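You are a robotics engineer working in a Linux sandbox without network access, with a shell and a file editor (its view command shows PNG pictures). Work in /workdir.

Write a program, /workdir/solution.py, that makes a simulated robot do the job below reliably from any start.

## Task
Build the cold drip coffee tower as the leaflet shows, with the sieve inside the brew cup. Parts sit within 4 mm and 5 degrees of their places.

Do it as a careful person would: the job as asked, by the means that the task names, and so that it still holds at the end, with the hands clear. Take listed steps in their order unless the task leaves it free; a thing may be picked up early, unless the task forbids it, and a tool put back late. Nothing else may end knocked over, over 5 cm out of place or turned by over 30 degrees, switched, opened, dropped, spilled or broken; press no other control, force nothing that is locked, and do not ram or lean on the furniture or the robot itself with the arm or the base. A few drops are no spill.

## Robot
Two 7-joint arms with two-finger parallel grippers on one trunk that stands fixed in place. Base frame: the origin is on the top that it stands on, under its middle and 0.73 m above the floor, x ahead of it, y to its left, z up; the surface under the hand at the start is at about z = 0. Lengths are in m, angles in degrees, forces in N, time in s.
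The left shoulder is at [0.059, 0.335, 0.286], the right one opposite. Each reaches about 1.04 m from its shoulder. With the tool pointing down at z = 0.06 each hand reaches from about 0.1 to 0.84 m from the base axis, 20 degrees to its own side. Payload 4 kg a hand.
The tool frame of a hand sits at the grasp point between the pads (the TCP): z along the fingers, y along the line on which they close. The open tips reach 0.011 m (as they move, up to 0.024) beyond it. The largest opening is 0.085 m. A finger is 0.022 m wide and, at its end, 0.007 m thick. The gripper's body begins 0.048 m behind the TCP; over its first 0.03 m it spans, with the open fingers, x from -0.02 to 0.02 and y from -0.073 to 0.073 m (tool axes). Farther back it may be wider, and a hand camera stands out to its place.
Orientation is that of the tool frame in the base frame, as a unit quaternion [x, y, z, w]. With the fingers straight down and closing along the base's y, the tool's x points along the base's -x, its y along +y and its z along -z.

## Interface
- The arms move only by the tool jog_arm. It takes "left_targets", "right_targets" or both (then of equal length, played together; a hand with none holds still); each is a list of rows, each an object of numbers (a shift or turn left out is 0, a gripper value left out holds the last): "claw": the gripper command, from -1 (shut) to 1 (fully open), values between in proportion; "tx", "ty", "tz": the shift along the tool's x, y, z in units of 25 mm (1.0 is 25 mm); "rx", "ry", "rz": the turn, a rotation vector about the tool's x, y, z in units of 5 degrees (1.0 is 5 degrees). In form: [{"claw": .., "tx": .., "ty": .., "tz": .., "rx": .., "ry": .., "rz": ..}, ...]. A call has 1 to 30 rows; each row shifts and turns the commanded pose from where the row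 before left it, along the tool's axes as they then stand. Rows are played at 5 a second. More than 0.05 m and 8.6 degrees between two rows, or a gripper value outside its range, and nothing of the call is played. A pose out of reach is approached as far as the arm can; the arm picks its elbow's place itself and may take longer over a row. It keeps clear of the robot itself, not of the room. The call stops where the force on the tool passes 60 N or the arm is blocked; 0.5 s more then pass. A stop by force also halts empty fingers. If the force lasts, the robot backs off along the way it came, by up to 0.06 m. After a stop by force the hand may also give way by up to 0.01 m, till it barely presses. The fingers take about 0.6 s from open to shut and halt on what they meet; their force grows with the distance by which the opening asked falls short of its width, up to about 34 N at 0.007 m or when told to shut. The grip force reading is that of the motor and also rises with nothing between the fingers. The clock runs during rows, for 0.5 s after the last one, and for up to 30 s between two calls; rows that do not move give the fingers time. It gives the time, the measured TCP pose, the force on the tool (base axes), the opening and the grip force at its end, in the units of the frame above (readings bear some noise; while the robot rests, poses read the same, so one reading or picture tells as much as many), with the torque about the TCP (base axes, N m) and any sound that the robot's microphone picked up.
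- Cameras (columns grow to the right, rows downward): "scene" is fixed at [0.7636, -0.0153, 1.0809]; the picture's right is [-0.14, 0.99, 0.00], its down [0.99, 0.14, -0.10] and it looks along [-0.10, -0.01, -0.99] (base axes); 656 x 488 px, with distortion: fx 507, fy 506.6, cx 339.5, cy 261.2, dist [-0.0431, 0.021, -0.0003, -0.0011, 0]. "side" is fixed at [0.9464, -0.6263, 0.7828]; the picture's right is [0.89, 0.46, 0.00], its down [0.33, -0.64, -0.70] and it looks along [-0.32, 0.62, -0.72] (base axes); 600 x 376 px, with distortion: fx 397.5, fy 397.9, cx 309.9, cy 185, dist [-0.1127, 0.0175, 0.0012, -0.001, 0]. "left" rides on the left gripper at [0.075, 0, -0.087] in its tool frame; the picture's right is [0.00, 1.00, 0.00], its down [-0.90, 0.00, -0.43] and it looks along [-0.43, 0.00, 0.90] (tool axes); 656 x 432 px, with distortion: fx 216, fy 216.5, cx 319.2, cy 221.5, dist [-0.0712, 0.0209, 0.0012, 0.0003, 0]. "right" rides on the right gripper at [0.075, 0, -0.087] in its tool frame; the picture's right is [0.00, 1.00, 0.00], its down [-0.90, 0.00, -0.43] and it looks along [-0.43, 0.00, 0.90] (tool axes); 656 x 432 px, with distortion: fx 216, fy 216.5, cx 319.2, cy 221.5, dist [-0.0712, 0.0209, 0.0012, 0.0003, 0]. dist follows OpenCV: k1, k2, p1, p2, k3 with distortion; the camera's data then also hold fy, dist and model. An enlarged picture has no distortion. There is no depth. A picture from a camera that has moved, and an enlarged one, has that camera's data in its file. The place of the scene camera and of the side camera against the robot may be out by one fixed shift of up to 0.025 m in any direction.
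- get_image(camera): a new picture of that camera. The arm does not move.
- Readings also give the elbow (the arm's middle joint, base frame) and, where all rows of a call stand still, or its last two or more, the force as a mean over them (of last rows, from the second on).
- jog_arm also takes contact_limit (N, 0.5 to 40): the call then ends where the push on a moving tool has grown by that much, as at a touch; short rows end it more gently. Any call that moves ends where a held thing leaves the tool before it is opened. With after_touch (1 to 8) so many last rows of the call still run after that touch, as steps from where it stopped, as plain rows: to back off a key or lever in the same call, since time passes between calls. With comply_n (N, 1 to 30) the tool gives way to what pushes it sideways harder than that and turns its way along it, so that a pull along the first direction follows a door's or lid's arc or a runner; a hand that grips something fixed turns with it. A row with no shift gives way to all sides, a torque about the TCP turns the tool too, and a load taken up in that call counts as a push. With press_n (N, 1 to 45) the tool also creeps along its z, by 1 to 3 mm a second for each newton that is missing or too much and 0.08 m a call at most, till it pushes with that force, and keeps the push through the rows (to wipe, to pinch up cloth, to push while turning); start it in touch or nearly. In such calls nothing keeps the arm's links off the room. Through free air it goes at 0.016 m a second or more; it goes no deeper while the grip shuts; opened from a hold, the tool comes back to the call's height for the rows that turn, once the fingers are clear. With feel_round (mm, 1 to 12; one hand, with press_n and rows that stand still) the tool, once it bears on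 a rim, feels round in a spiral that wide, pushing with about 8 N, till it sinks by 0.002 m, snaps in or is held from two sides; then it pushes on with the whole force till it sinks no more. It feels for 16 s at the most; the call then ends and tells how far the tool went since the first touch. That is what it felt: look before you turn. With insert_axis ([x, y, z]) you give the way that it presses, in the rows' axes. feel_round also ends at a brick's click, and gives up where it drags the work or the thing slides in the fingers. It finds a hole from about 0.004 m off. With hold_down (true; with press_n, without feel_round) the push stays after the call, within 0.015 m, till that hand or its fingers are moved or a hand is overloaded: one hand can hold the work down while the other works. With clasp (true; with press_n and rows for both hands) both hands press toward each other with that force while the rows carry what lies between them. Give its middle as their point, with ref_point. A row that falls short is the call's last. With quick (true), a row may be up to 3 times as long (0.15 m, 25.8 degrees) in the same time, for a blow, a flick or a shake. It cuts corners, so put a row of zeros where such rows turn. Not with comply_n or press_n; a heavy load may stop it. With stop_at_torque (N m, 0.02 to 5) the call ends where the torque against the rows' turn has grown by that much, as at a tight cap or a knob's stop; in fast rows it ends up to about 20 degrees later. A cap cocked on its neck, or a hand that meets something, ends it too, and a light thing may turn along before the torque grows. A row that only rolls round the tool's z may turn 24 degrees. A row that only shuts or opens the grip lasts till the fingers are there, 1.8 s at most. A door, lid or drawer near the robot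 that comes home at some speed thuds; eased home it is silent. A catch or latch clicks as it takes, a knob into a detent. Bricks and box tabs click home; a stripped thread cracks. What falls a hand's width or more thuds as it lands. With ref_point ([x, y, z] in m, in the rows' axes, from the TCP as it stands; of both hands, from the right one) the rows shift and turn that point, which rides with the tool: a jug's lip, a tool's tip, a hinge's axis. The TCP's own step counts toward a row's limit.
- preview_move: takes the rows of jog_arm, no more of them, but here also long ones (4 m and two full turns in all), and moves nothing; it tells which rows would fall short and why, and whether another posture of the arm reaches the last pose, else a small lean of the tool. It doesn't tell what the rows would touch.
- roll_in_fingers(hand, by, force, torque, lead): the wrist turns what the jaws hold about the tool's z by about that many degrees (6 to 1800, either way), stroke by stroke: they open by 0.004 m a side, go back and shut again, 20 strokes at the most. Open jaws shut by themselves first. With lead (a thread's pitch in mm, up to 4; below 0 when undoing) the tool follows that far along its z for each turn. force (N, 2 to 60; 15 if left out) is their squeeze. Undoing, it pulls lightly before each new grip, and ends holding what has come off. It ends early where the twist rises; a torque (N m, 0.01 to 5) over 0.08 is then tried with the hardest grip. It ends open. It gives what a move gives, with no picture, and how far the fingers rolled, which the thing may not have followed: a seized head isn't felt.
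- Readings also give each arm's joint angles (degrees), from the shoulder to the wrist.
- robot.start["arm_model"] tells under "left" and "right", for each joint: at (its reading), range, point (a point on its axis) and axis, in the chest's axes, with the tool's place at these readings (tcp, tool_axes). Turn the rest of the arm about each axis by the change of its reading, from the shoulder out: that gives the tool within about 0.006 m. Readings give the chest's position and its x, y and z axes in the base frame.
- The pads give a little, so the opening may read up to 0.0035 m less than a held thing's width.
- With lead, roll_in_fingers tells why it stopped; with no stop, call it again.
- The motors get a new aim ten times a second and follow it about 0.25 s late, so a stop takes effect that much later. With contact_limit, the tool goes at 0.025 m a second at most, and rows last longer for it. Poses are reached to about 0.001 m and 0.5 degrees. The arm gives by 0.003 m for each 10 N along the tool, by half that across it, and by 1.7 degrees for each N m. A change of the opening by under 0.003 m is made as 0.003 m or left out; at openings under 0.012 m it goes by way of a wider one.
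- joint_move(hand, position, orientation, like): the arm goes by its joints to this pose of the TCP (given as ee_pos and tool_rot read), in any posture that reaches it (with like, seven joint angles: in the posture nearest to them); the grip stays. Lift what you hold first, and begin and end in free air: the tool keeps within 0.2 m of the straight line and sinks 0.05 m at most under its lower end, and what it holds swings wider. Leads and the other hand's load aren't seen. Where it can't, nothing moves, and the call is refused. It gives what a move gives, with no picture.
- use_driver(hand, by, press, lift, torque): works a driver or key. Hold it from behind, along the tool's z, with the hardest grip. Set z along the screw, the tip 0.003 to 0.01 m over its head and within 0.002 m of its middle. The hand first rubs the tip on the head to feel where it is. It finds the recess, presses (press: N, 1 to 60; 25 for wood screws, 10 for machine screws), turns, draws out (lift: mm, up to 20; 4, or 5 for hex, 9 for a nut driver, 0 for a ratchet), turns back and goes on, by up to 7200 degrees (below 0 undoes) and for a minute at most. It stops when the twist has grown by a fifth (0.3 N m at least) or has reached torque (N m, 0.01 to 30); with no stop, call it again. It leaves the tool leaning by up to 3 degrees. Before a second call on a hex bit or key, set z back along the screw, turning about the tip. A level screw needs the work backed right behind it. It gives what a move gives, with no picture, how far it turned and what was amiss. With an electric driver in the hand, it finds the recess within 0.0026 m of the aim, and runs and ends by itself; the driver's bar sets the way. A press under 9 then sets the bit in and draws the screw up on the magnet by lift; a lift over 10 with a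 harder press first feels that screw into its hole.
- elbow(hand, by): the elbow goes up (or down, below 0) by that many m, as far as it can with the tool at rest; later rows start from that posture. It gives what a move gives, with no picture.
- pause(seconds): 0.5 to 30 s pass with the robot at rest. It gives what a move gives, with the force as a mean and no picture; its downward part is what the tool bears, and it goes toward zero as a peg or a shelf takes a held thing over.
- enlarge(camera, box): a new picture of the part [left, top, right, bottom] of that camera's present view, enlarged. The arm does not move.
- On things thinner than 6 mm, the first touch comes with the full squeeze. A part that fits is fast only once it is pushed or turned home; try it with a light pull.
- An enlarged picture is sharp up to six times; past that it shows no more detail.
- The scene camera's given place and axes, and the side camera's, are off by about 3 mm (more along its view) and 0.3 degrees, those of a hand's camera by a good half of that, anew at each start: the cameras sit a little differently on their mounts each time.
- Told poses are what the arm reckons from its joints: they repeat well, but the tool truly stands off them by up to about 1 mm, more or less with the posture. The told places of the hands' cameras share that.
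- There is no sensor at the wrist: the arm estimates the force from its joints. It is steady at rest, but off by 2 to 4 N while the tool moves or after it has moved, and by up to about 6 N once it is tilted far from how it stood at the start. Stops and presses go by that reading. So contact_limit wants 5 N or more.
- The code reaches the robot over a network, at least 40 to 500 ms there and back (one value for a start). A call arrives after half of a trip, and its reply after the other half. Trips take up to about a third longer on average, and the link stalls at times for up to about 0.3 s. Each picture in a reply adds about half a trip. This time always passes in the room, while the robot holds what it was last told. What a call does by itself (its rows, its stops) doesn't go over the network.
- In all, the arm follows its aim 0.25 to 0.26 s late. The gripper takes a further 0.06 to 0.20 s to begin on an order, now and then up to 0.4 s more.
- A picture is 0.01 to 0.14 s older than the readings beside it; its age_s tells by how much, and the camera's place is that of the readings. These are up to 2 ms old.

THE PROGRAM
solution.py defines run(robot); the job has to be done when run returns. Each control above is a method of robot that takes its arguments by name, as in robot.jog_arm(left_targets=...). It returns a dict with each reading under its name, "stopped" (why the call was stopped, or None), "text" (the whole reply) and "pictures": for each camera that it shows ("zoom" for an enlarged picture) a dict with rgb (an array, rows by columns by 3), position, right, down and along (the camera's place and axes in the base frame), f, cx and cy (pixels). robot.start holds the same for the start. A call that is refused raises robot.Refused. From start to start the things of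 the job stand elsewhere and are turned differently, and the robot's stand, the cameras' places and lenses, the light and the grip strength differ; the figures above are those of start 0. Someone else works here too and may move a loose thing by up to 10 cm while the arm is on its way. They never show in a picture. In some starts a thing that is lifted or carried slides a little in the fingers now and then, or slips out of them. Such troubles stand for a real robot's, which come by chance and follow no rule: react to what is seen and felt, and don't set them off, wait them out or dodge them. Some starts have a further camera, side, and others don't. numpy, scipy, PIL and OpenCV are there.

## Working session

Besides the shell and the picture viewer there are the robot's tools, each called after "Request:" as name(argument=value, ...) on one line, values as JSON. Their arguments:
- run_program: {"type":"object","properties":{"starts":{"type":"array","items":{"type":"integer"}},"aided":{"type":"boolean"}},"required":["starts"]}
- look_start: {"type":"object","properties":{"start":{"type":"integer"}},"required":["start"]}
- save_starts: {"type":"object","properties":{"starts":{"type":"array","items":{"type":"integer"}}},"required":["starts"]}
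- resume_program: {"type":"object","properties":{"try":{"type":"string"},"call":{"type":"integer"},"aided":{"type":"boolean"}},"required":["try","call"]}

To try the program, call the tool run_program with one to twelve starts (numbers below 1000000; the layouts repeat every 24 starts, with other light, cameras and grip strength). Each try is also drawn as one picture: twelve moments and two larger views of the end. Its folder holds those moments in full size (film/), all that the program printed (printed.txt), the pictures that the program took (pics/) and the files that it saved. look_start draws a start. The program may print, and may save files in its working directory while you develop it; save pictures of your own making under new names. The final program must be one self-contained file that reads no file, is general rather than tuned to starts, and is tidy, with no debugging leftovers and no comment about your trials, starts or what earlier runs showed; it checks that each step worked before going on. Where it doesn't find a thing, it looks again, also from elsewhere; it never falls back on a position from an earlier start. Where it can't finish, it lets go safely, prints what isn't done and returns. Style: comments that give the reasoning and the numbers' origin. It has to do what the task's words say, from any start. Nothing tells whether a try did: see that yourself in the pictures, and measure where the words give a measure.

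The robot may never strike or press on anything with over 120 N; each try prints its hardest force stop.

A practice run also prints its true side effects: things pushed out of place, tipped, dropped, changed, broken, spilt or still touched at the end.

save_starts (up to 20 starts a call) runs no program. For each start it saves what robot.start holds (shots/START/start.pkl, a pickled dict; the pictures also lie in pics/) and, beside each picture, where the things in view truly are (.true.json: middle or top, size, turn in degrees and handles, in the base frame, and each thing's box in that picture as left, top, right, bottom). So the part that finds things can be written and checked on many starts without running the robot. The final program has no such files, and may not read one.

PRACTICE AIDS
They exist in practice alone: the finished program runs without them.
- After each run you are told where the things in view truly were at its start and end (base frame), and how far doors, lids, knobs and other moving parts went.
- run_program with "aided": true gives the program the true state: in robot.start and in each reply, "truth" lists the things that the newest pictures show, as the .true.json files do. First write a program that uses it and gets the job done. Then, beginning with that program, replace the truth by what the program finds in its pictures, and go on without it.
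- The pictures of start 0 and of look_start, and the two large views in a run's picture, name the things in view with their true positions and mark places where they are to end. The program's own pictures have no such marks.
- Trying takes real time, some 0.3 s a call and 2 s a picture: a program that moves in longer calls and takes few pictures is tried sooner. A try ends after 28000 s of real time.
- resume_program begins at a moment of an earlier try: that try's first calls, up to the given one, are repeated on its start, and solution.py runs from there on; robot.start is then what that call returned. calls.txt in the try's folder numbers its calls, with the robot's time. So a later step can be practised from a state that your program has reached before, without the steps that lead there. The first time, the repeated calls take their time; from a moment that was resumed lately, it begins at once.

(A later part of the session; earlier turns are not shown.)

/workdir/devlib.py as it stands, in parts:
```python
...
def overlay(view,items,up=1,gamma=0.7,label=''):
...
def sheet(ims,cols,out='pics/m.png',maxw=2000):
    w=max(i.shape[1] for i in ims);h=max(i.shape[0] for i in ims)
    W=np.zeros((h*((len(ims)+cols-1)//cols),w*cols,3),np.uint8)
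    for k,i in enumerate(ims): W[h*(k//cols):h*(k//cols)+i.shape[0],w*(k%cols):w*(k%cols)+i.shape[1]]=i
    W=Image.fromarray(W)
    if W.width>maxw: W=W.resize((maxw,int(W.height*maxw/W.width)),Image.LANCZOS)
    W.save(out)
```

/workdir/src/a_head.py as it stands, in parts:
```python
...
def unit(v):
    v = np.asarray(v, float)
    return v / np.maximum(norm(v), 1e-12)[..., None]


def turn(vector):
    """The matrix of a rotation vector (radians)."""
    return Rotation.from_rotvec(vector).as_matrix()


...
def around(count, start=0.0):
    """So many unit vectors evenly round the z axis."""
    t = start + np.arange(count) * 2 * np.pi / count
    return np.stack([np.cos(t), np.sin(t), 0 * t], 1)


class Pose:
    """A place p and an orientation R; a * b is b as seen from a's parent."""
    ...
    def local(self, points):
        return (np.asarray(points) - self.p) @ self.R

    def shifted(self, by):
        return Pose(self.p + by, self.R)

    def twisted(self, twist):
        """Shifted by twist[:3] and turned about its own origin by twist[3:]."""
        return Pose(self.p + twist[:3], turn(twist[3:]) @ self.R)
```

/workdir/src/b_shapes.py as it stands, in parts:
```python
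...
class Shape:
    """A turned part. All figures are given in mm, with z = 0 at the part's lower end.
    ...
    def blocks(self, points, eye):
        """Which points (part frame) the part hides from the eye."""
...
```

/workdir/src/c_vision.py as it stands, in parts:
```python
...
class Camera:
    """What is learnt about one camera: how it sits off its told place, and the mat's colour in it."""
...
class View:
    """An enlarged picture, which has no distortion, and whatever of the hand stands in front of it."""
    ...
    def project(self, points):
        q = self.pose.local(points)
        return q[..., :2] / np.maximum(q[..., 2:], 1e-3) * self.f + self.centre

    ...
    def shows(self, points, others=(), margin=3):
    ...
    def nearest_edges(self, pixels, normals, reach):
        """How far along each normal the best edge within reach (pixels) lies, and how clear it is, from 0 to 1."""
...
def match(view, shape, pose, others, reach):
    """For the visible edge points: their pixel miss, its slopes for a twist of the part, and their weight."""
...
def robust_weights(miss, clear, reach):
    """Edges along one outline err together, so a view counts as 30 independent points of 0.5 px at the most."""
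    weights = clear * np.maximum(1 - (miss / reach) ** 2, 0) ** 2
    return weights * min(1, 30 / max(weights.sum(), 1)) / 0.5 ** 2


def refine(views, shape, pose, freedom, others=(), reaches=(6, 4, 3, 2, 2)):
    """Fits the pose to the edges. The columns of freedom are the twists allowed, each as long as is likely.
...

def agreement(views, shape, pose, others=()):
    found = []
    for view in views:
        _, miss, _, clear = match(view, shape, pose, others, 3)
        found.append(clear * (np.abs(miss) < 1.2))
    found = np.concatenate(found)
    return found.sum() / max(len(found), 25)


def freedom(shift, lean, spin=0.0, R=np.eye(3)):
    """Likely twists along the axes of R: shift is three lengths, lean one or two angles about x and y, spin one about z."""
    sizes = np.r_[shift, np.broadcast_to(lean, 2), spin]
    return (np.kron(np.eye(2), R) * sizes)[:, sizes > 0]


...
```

```bash
cd /workdir; python3 - <<'EOF'
s=open('src/c_vision.py').read()
s=s.replace('''def agreement(''','''def calibrate(views, shape, pose, loose):
    """Fits the camera's error and the pose of one part to its views from several sides.

    A hand camera is told to within about 2 mm and 0.2 degrees, and the arm adds some tenths of a mm at each posture.
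    """
    camera = views[0].camera
    mount, wobble = np.diag([2 * MM] * 3 + [0.2 * DEG] * 3), 0.3 * MM
    count = loose.shape[1]
    amounts = np.zeros(count + 6 + 3 * len(views))
    for reach in (14, 10, 7, 5, 3, 2, 2, 2):
        now = pose.twisted(loose @ amounts[:count])
        normal, right = np.eye(len(amounts)), -amounts
        for index, view in enumerate(views):
            own = slice(count + 6 + 3 * index, count + 9 + 3 * index)
            points, miss, slopes, clear = match(view, shape, now.shifted(wobble * amounts[own]), (), reach)
            eye, shift = view.pose, slopes[:, :3]
            rows = np.zeros((len(miss), len(amounts)))
            rows[:, :count] = slopes @ loose
            rows[:, count:count + 6] = -np.c_[shift @ eye.R, np.cross(points - eye.p, shift) @ eye.R] @ mount
            rows[:, own] = shift * wobble
            weighted = rows.T * robust_weights(miss, clear, reach)
            normal, right = normal + weighted @ rows, right + weighted @ miss
        amounts = amounts + np.linalg.solve(normal, right)
        camera.error = mount @ amounts[count:count + 6]
    return pose.twisted(loose @ amounts[:count])


def agreement(''')
open('src/c_vision.py','w').write(s)
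EOF
cat > t2.py <<'EOF'
exec(open('devlib.py').read())
d=pickle.load(open('runs/009_start2/meas.pkl','rb'))
cams={h:Camera(h) for h in HANDS}
def fitcircle(views,shape,pose,r,z,centre=np.zeros(2),freez=True,reach=6):
    # free radius and height of one circle
    for rc in(reach,4,3,2,2):
        A=[];B=[]
        for v in views:
            w=around(90); loc=np.r_[centre,z]+r*w; P=pose.at(loc)
            shr=loc.copy()
            ok=v.shows(P)&~(shape.blocks(loc+UP*0.0008,pose.local(v.pose.p)))
            P=P[ok];w=w[ok]@pose.R.T
            if not len(P): continue
            S=v.slopes(P); t=unit(np.einsum('nij,nj->ni',S,np.cross(pose.axis,w))); n=t[:,::-1]*(1,-1)
            m,c=v.nearest_edges(v.project(P),n,rc); g=np.einsum('ni,nij->nj',n,S); W=np.sqrt(c*np.maximum(1-(m/rc)**2,0)**2)
            A.append(np.c_[(g*w).sum(1),g@pose.axis]*W[:,None]);B.append(m*W)
        A=np.concatenate(A);B=np.concatenate(B)
        if not freez: A[:,1]=0
        x=np.linalg.solve(A.T@A+np.eye(2)*1e5,A.T@B); r+=x[0];z+=x[1]
    return round(r*1000,2),round(z*1000,2),round(float(np.std(B-A@x)),2)
if __name__=='__main__':
  ims=[]
  for h in HANDS:
    vs=[View(d[k],cams[h]) for k in d if k.startswith(h+'_base') and not k.endswith('pose')]
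    pose=Pose([0.55,-0.025,0.008],turn(UP*np.pi))
    t=time.time()
    pose=calibrate(vs,BASE,pose,freedom([5*MM]*3,0.3*DEG,3*DEG))
    print(h,time.time()-t,cams[h].error[:3]*1000,cams[h].error[3:]/DEG,pose.p,pose.axis,np.arctan2(pose.R[1,0],pose.R[0,0])/DEG)
    for v in vs:
        p,q=refine([v],BASE,pose,freedom([3*MM,3*MM,0],0)); p2,q2=refine([v],BASE,pose,freedom([3*MM]*3,0)); print('   ',(p.p-pose.p)*1000,round(q,2),(p2.p-pose.p)*1000)
    for r,z in BASE.corners: print(r,z,fitcircle(vs,BASE,pose,r,z))
    for w in around(3): print('hole',fitcircle(vs,BASE,pose,BASE.holes,0.02,PITCH*w[:2]))
    ims+=[overlay(v,[(BASE,pose)]) for v in vs[:6:2]]
  sheet(ims,3)
  pickle.dump({h:c.error for h,c in cams.items()},open('cal9.pkl','wb'))
EOF
python3 t2.py
```

```text
left 0.27980518341064453 [ 0.2223 -0.0666 -0.489 ] [ 0.3994 -0.3503 -0.169 ] [ 0.5496 -0.0252  0.0082] [0.0065 0.0014 1.    ] -179.71651207629563
    [0.4937 0.397  0.    ] 0.54 [0.2451 0.2316 0.0878]
    [-0.1451  0.1416  0.    ] 0.58 [-0.1528  0.2492 -0.2709]
    [-0.0305 -0.061   0.    ] 0.56 [-0.0958 -0.0812 -0.191 ]
    [ 0.1832 -0.278   0.    ] 0.49 [ 0.4302 -0.6862 -1.0806]
    [-0.1923 -0.225   0.    ] 0.61 [-0.2153 -0.2292  0.1474]
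    [0.1016 0.2196 0.    ] 0.5 [ 0.0701  0.3794 -1.1822]
    [0.4822 0.1897 0.    ] 0.65 [0.4667 0.1861 0.0302]
0.08 0.02 (np.float64(79.85), np.float64(20.31), 0.42)Traceback (most recent call last):
  File "/workdir/t2.py", line 31, in <module>
    for r,z in BASE.corners: print(r,z,fitcircle(vs,BASE,pose,r,z))
                                       ~~~~~~~~~^^^^^^^^^^^^^^^^^^
  File "/workdir/t2.py", line 17, in fitcircle
    A=np.concatenate(A);B=np.concatenate(B)
ValueError: need at least one array to concatenate
```

View /workdir/pics/m.png

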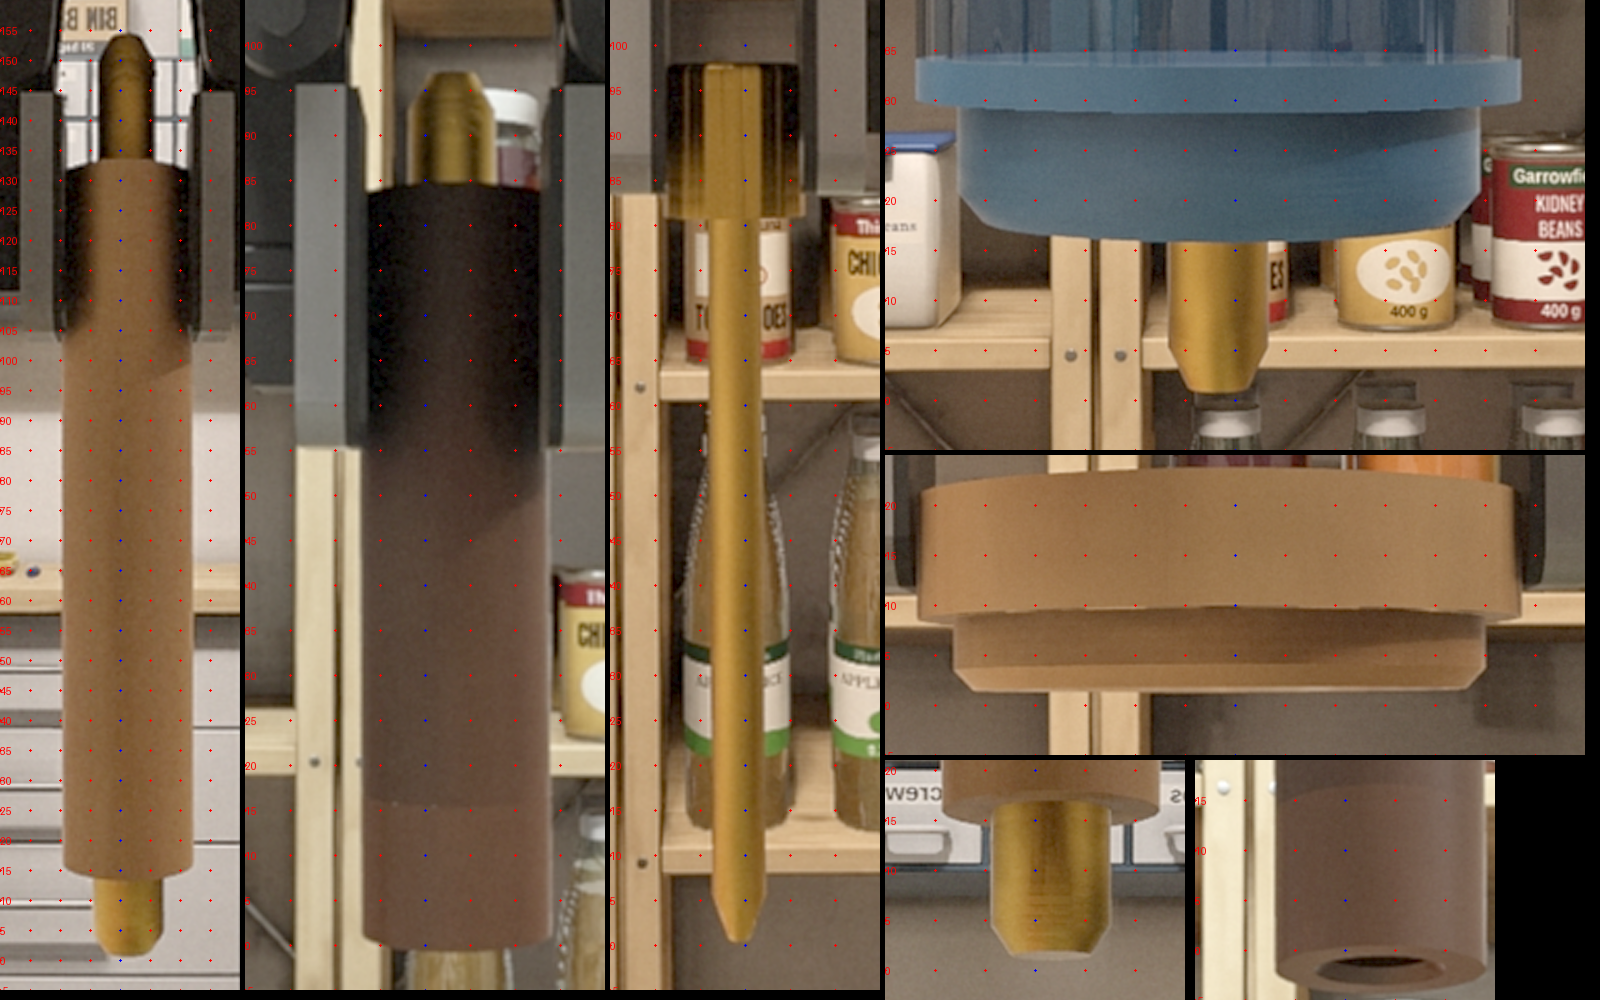

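```bash
cd /workdir; sed -i 's/loc+UP\*0.0008/loc/; s/        A=np.concatenate(A);B/        if not A: return None\n        A=np.concatenate(A);B/; s/return round(r\*1000,2),round(z\*1000,2)/return round(float(r*1000),2),round(float(z*1000),2)/' t2.py; python3 t2.py && python3 -c "
from PIL import Image
Image.open('pics/m.png').crop((0,0,1312,432)).save('pics/m.png')"
```

```text
left 0.446779727935791 [ 0.2223 -0.0666 -0.489 ] [ 0.3994 -0.3503 -0.169 ] [ 0.5496 -0.0252  0.0082] [0.0065 0.0014 1.    ] -179.71651207629563
    [0.4937 0.397  0.    ] 0.54 [0.2451 0.2316 0.0878]
    [-0.1451  0.1416  0.    ] 0.58 [-0.1528  0.2492 -0.2709]
    [-0.0305 -0.061   0.    ] 0.56 [-0.0958 -0.0812 -0.191 ]
    [ 0.1832 -0.278   0.    ] 0.49 [ 0.4302 -0.6862 -1.0806]
    [-0.1923 -0.225   0.    ] 0.61 [-0.2153 -0.2292  0.1474]
    [0.1016 0.2196 0.    ] 0.5 [ 0.0701  0.3794 -1.1822]
    [0.4822 0.1897 0.    ] 0.65 [0.4667 0.1861 0.0302]
0.08 0.02 (79.85, 20.31, 0.42)
0.035 0.02 None
0.035 0.025 (34.2, 26.01, 0.48)
0.0335 0.025 (34.19, 26.04, 0.47)
0.0315 0.02 (31.3, 22.04, 0.5)
hole (6.42, 20.55, 0.46)
hole (6.45, 20.54, 0.43)
hole (6.38, 20.55, 0.44)
right 0.42528772354125977 [ 0.203  -1.6956  0.6333] [-0.2379  0.1256 -0.0541] [ 0.5515 -0.0273  0.0068] [-0.0066  0.0119  0.9999] 179.85354589155932
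    [ 0.2291 -0.1459  0.    ] 0.55 [ 0.4478 -0.2074 -0.7375]
    [-0.0677  0.0696  0.    ] 0.58 [-0.1192 -0.1183 -0.4836]
    [-0.1173  0.3007  0.    ] 0.58 [-0.0948  0.2759  0.097 ]
    [0.304  0.0214 0.    ] 0.56 [ 0.3052  0.0294 -0.0529]
    [-0.0591 -0.257   0.    ] 0.63 [-0.1436 -0.2659  0.3827]
    [ 0.0593 -0.2146  0.    ] 0.57 [ 0.036  -0.3089 -0.2729]
    [ 0.4453 -0.3686  0.    ] 0.61 [ 0.4046 -0.3579  0.0579]
0.08 0.02 (79.86, 20.16, 0.4)
0.035 0.02 None
0.035 0.025 (34.47, 25.21, 0.48)
0.0335 0.025 (34.27, 25.61, 0.52)
0.0315 0.02 (31.49, 20.99, 0.51)
hole (6.48, 20.08, 0.5)
hole (6.38, 20.14, 0.51)
hole (6.25, 20.67, 0.51)
```

View /workdir/pics/m.png

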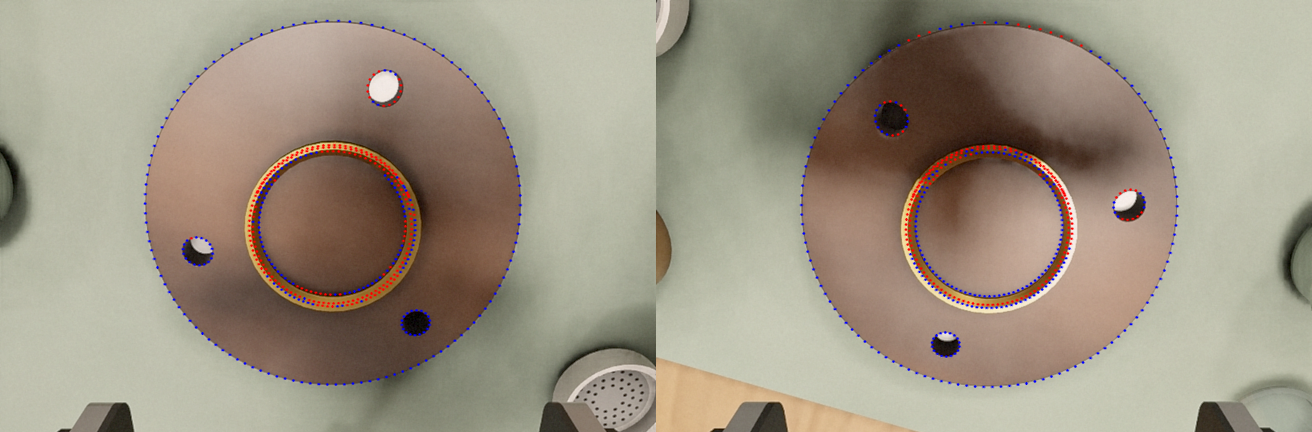

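```bash
cd /workdir; cat > t3.py <<'EOF'
exec(open('t2.py').read().split("if __name__")[0])
B0=Shape('b',[(0,0),(80,0),(80,20),(0,20)],[(0,80,0,20)],[],faint=[(80,0)],holes=6.4)
V={}
for h in HANDS:
    vs=[View(d[k],cams[h]) for k in d if k.startswith(h+'_base') and not k.endswith('pose')]
    pose=calibrate(vs,B0,Pose([0.55,-0.025,0.008],turn(UP*np.pi)),freedom([5*MM]*3,0.05*DEG,3*DEG))
    print(h,cams[h].error[:3]*1000,cams[h].error[3:]/DEG,pose.p,pose.axis); V[h]=(vs,pose)
def hough(views,pose,r0,r1,z0,z1,sc=10):
    rs=np.arange(r0*5,r1*5)/5000; zs=np.arange(z1*5,z0*5,-1)/5000
    acc=np.zeros((len(zs),len(rs))); w=around(72)
    for v in views:
        g=v.tone; gx=cv2.Sobel(g,cv2.CV_32F,1,0)/8; gy=cv2.Sobel(g,cv2.CV_32F,0,1)/8
        for k in w:
            P=pose.at(rs[None,:,None]*k+zs[:,None,None]*UP); uv=v.project(P).astype(np.float32)
            t=unit(v.slopes(P[len(zs)//2,len(rs)//2][None])[0]@(pose.R@np.cross(UP,k)))
            X=cv2.remap(gx,uv[...,0],uv[...,1],1);Y=cv2.remap(gy,uv[...,0],uv[...,1],1)
            m=np.sqrt(((X*t[1]-Y*t[0])**2).mean(2)); acc+=m/(m+0.015)
    a=(acc-acc.min())/(acc.max()-acc.min())
    im=cv2.resize((a**1.5*255).astype(np.uint8),None,fx=sc/5,fy=sc/5,interpolation=cv2.INTER_CUBIC); im=np.dstack([im]*3)
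    from scipy.ndimage import maximum_filter
    pk=np.argwhere((maximum_filter(a,7)==a)&(a>0.45)); pk=sorted(pk,key=lambda q:-a[tuple(q)])[:9]
    print('   ',[(round(float(rs[j]*1000),1),round(float(zs[i]*1000),1),round(float(a[i,j]),2)) for i,j in pk])
    return im
ims=[]
for h in HANDS: print('base',h); ims.append(hough(*V[h],26,42,12,30))
T={}
for t in d['truth']: T.setdefault(t['name'],[]).append(t)
for key,name,shape,h,rng in[('cup','steel brew cup',CUP,'right',(16,36,-3,65)),('carafe','small carafe',CARAFE,'right',(14,34,-3,86)),('dish','white drip dish',DISH,'left',(14,31,-3,26)),('res','blue water reservoir',RESERVOIR,'left',(22,34,25,108))]:
    t=T[name][0]; pose=Pose([*t['centre'][:2],t['foot_top_z'][0]])
    vs=[View(d[key+str(i)],cams[h]) for i in range(3)]
    p,q=refine(vs,shape,pose,freedom([3*MM,3*MM,0],0)); print(key,(p.p-pose.p)*1000,q)
    hough(vs,p,*rng)
    ims.append(overlay(vs[2],[(shape,p)]))
for key,name,shape,h,i in[('sieve0','coffee sieve',SIEVE,'right',0),('ring0','wooden ring',RING,'right',0),('ring20','wooden ring',RING,'left',1),('lid0','reservoir lid',LID,'left',0),('rod0','brass valve rod',ROD,'left',0)]:
    t=T[name][i]; pose=Pose([*t['centre'][:2],t['foot_top_z'][0]],turn(UP*np.pi))
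    vs=[View(d[key],cams[h])]
    p,q=refine(vs,shape,pose,freedom([3*MM,3*MM,0],0,2*DEG*(shape is RING))); print(key,(p.p-pose.p)*1000,q)
    print('   ',[fitcircle(vs,shape,p,r,z,freez=False) for r,z in shape.corners])
    if shape is RING: print('   holes',[fitcircle(vs,shape,p,RING.holes,0.009,PITCH*w[:2],False) for w in around(3)])
    ims.append(overlay(vs[0],[(shape,p)]))
sheet([i[:,110:550] for i in ims[2:]],4)
EOF
python3 t3.py
```

```text
left [-1.0264 -3.7932 -0.9138] [-0.3115 -0.1298  0.0044] [ 0.5496 -0.0252  0.0079] [0.0005 0.0006 1.    ]
right [ 1.044  -2.0086  0.4895] [-0.2927 -0.0192 -0.1127] [ 0.5516 -0.0275  0.0068] [ 0.0001 -0.0001  1.    ]
base left
    [(37.2, 25.0, 1.0), (31.6, 20.6, 0.92), (34.4, 25.0, 0.92), (31.4, 21.8, 0.92), (33.2, 15.2, 0.74), (36.6, 19.2, 0.7), (35.0, 12.2, 0.67), (35.6, 29.6, 0.65)]
base right
    [(37.2, 25.0, 1.0), (34.4, 25.0, 0.95), (31.6, 20.8, 0.91), (33.4, 15.6, 0.76), (36.6, 19.0, 0.74), (35.2, 12.2, 0.68)]
cup [ 0.0428 -0.0549  0.    ] 0.25857937
    [(22.6, 60.2, 1.0), (24.8, 62.2, 0.95), (23.8, 61.2, 0.93), (25.6, 61.2, 0.92), (23.6, 59.2, 0.84), (21.2, 61.4, 0.75), (18.8, 29.8, 0.69), (25.8, 57.6, 0.68), (21.0, 58.6, 0.67)]
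carafe [ 0.1677 -0.2373  0.    ] 0.32264233
    [(21.0, 65.4, 1.0), (21.2, 81.0, 0.76), (18.8, 82.4, 0.75), (23.0, 82.8, 0.67), (16.6, 77.6, 0.64), (28.2, 49.4, 0.57), (24.8, 81.4, 0.56), (28.4, 3.6, 0.56), (28.0, 52.4, 0.54)]
dish [-0.2211  0.055   0.    ] 0.40342718
    [(27.2, 22.0, 1.0), (23.0, 20.0, 0.79), (20.0, 11.6, 0.68), (27.2, 7.4, 0.58), (25.0, 22.2, 0.57), (17.2, 11.6, 0.54), (15.8, 11.6, 0.54), (22.8, 11.8, 0.5), (27.0, 2.2, 0.48)]
res [-0.6058 -0.1378  0.    ] 0.6462801
    [(30.2, 104.0, 1.0), (27.0, 103.2, 0.82), (27.0, 33.6, 0.81), (27.2, 102.4, 0.81), (30.2, 33.2, 0.72), (30.4, 31.0, 0.68), (29.8, 25.4, 0.62), (27.8, 30.6, 0.48)]
sieve0 [ 0.1777 -0.1413  0.    ] 0.288946
    [(21.9, 0.0, 0.4), (21.92, 3.0, 0.35), (3.08, 3.0, 0.21), None, (6.93, 30.0, 0.32), (7.0, 44.0, 0.3)]
ring0 [ 0.9473 -2.1253  0.    ] 0.75245243
    [(26.83, 0.0, 0.29), None, (77.75, 9.0, 0.4), (26.62, 9.0, 0.3), (26.83, 0.0, 0.29)]
   holes [(5.63, 9.0, 0.55), (5.55, 9.0, 0.31), (5.59, 9.0, 0.39)]
ring20 [-0.4228 -0.0348  0.    ] 0.9194742
    [(26.83, 0.0, 0.24), (77.91, 0.0, 0.28), (78.11, 9.0, 0.27), (26.77, 9.0, 0.22), (26.83, 0.0, 0.24)]
   holes [(5.72, 9.0, 0.22), (5.65, 9.0, 0.37), (5.64, 9.0, 0.29)]
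lid0 [-0.4542 -0.174   0.    ] 0.859112
    [None, None, None, (30.02, 7.0, 0.22), (30.08, 19.0, 0.23), (5.57, 19.0, 0.17), (3.46, 16.5, 0.51), None]
rod0 [-0.1789 -0.0502  0.    ] 0.3974653
    [None, (8.38, 81.0, 0.4), (7.65, 97.0, 0.4)]
```

View /workdir/pics/m.png

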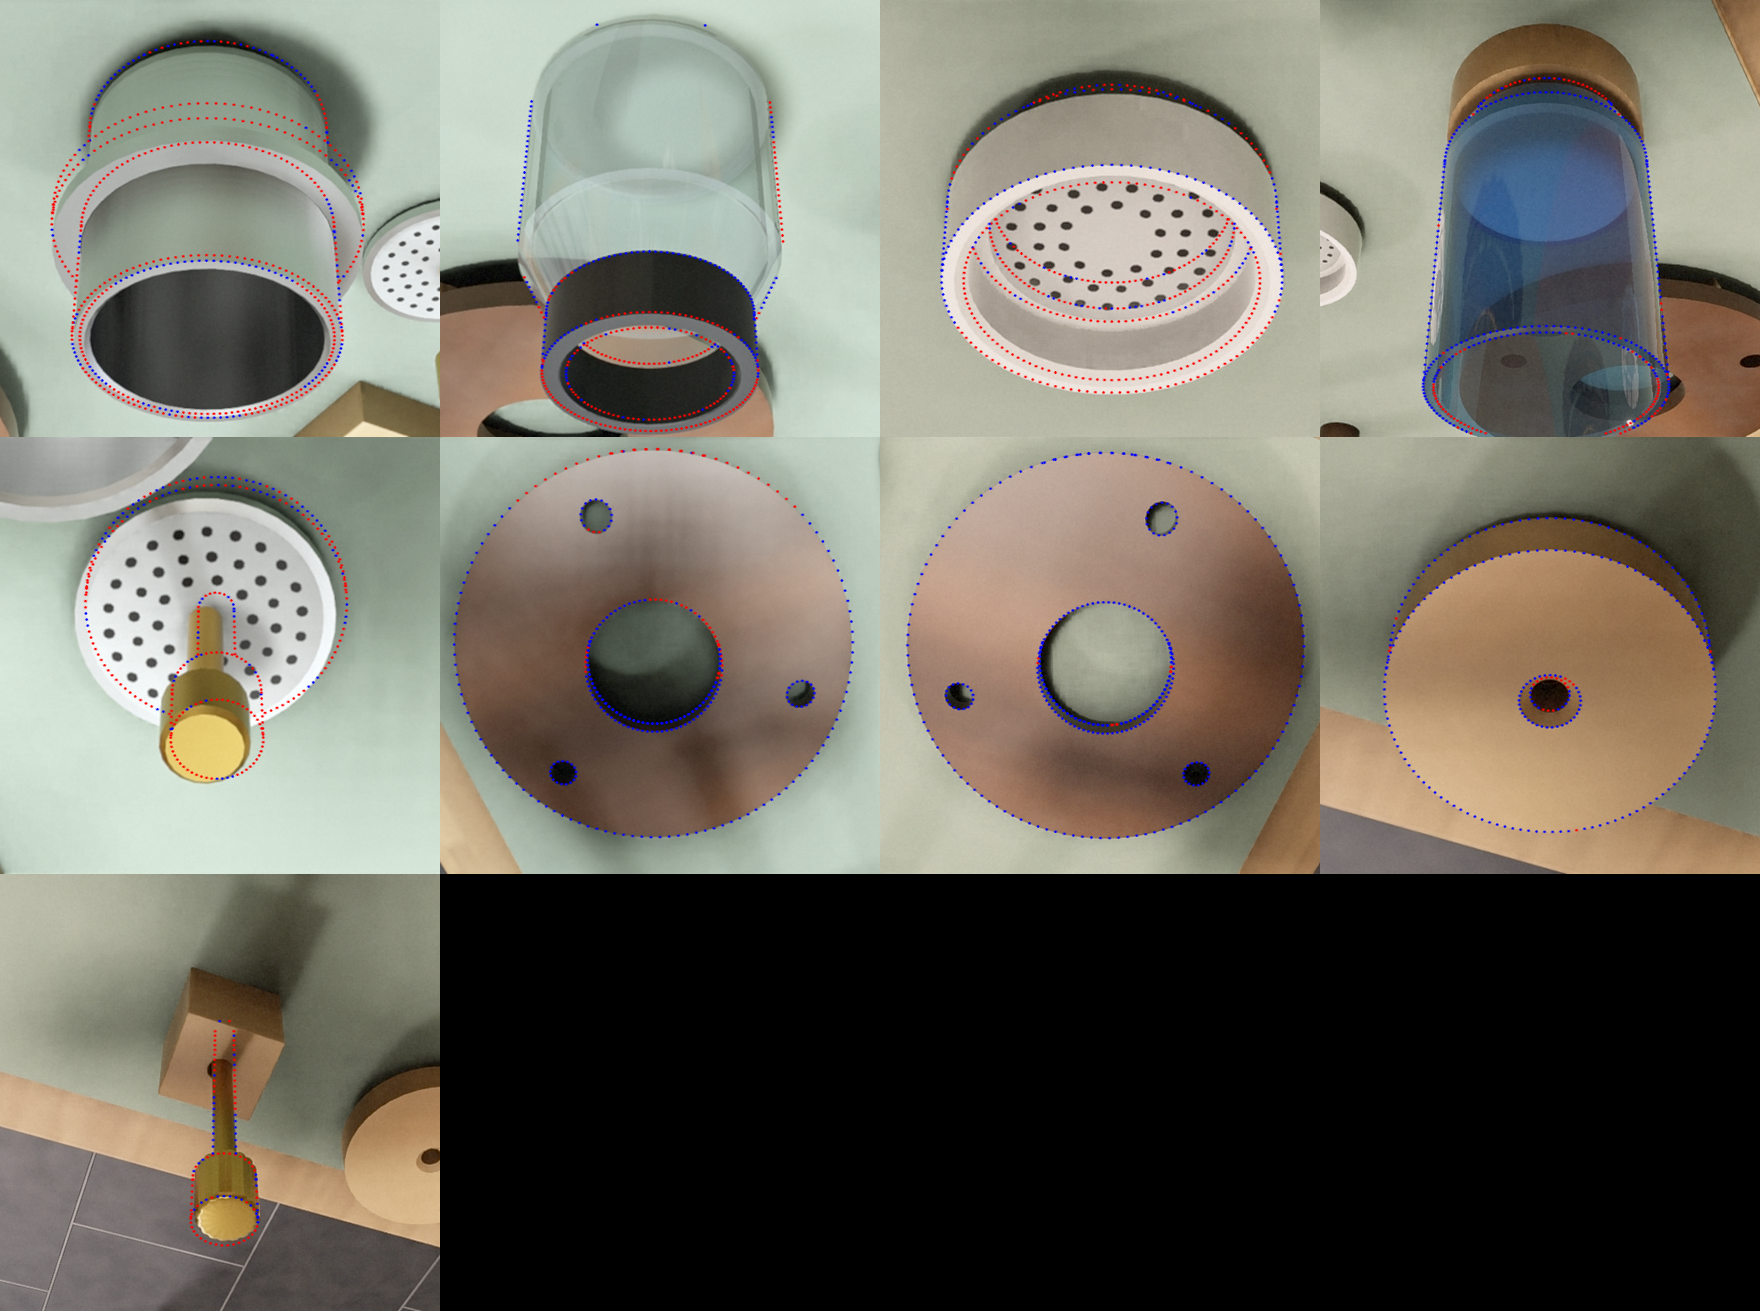

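```bash
cd /workdir; cat > t4.py <<'EOF'
exec(open('devlib.py').read())
for h in HANDS:
    ims=[];tl=[]
    for s in range(24):
        st=pickle.load(open(f'shots/{s}/start.pkl','rb')); pic=st['pictures'][h]
        ims.append(pic['rgb'].astype(np.float32).mean(2))
        R=Rotation.from_quat(st[h+'_tool_rot']).as_matrix(); tl.append(R.T@(pic['position']-st[h+'_ee_pos']))
    A=np.array(ims); 
    # row where the palm's top edge is, column where the right finger's inner edge is
    out=[]
    for a in A:
        col=a[335:375,290:300].mean(1); g=np.abs(np.diff(col)); i=g.argmax(); r=335+i+(g[i+1]-g[i-1])/(g[i-1]+g[i]+g[i+1])
        row=a[262:270,380:405].mean(0); g=np.abs(np.diff(row)); i=np.clip(g.argmax(),1,len(g)-2); c=380+i+(g[i+1]-g[i-1])/(g[i-1]+g[i]+g[i+1])
        out.append((r,c))
    print(h,np.round(np.array(out).T,1)); print(np.round(np.array(tl).T*1000,1))
EOF
python3 t4.py
```

```text
left [[358.  363.  368.3 358.9 366.  356.1 360.1 358.4 364.8 362.1 347.6 358.8 361.7 355.7 354.8 362.  365.3 362.4 355.8 352.4 357.  359.2 364.9 370.9]
 [392.  390.3 397.3 390.7 391.8 394.7 395.1 393.  395.2 389.9 395.  393.9 395.8 392.8 396.4 390.9 398.8 394.4 386.4 394.1 392.1 392.8 391.7 394.1]]
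[[ 75.   75.   75.3  75.3  75.5  75.3  74.7  75.3  74.9  75.   74.9  74.7  75.2  75.3  75.4  74.8  74.8  74.6  75.1  75.5  75.   74.8  75.3  74.7]
 [ -0.4  -0.4  -0.3  -0.2  -0.4   0.1   0.4   0.    0.3  -0.4  -0.1   0.1   0.2   0.   -0.3  -0.5   0.1   0.2   0.   -0.    0.1   0.3   0.4   0.1]
 [-87.4 -87.7 -87.7 -87.3 -87.5 -87.5 -87.6 -87.7 -87.6 -87.9 -87.6 -87.8 -87.5 -87.7 -87.5 -87.5 -87.9 -87.6 -87.6 -87.8 -87.3 -87.9 -87.6 -87.7]]
right [[352.2 337.6 368.  371.  358.8 364.  371.  360.1 354.  370.8 368.  356.9 367.6 357.1 338.2 359.1 357.2 371.  358.9 357.7 367.8 359.3 344.2 358.1]
 [392.8 392.6 393.9 394.  391.3 392.9 394.7 393.2 396.9 395.8 394.  390.8 397.3 391.6 393.3 394.4 393.2 394.  393.1 390.9 393.9 396.4 392.8 392.7]]
[[ 73.9  73.1  73.7  73.9  72.9  73.8  77.4  76.1  74.8  72.7  74.1  73.4  77.   77.   73.7  73.8  74.1  77.1  76.5  74.8  76.9  76.   76.7  77. ]
 [ -1.3   0.6  -2.   -1.8  -0.9  -1.5   0.6  -2.1   1.6   0.3   1.3  -0.7   0.2  -0.6   0.    1.6   1.9   1.3   0.7  -2.3  -0.    1.7  -0.6   0.8]
 [-86.9 -86.9 -86.6 -86.5 -86.9 -86.7 -86.9 -86.8 -86.8 -86.8 -86.8 -86.7 -86.7 -86.5 -86.8 -86.6 -87.  -86.7 -86.5 -86.9 -86.6 -86.9 -86.8 -86.8]]
```

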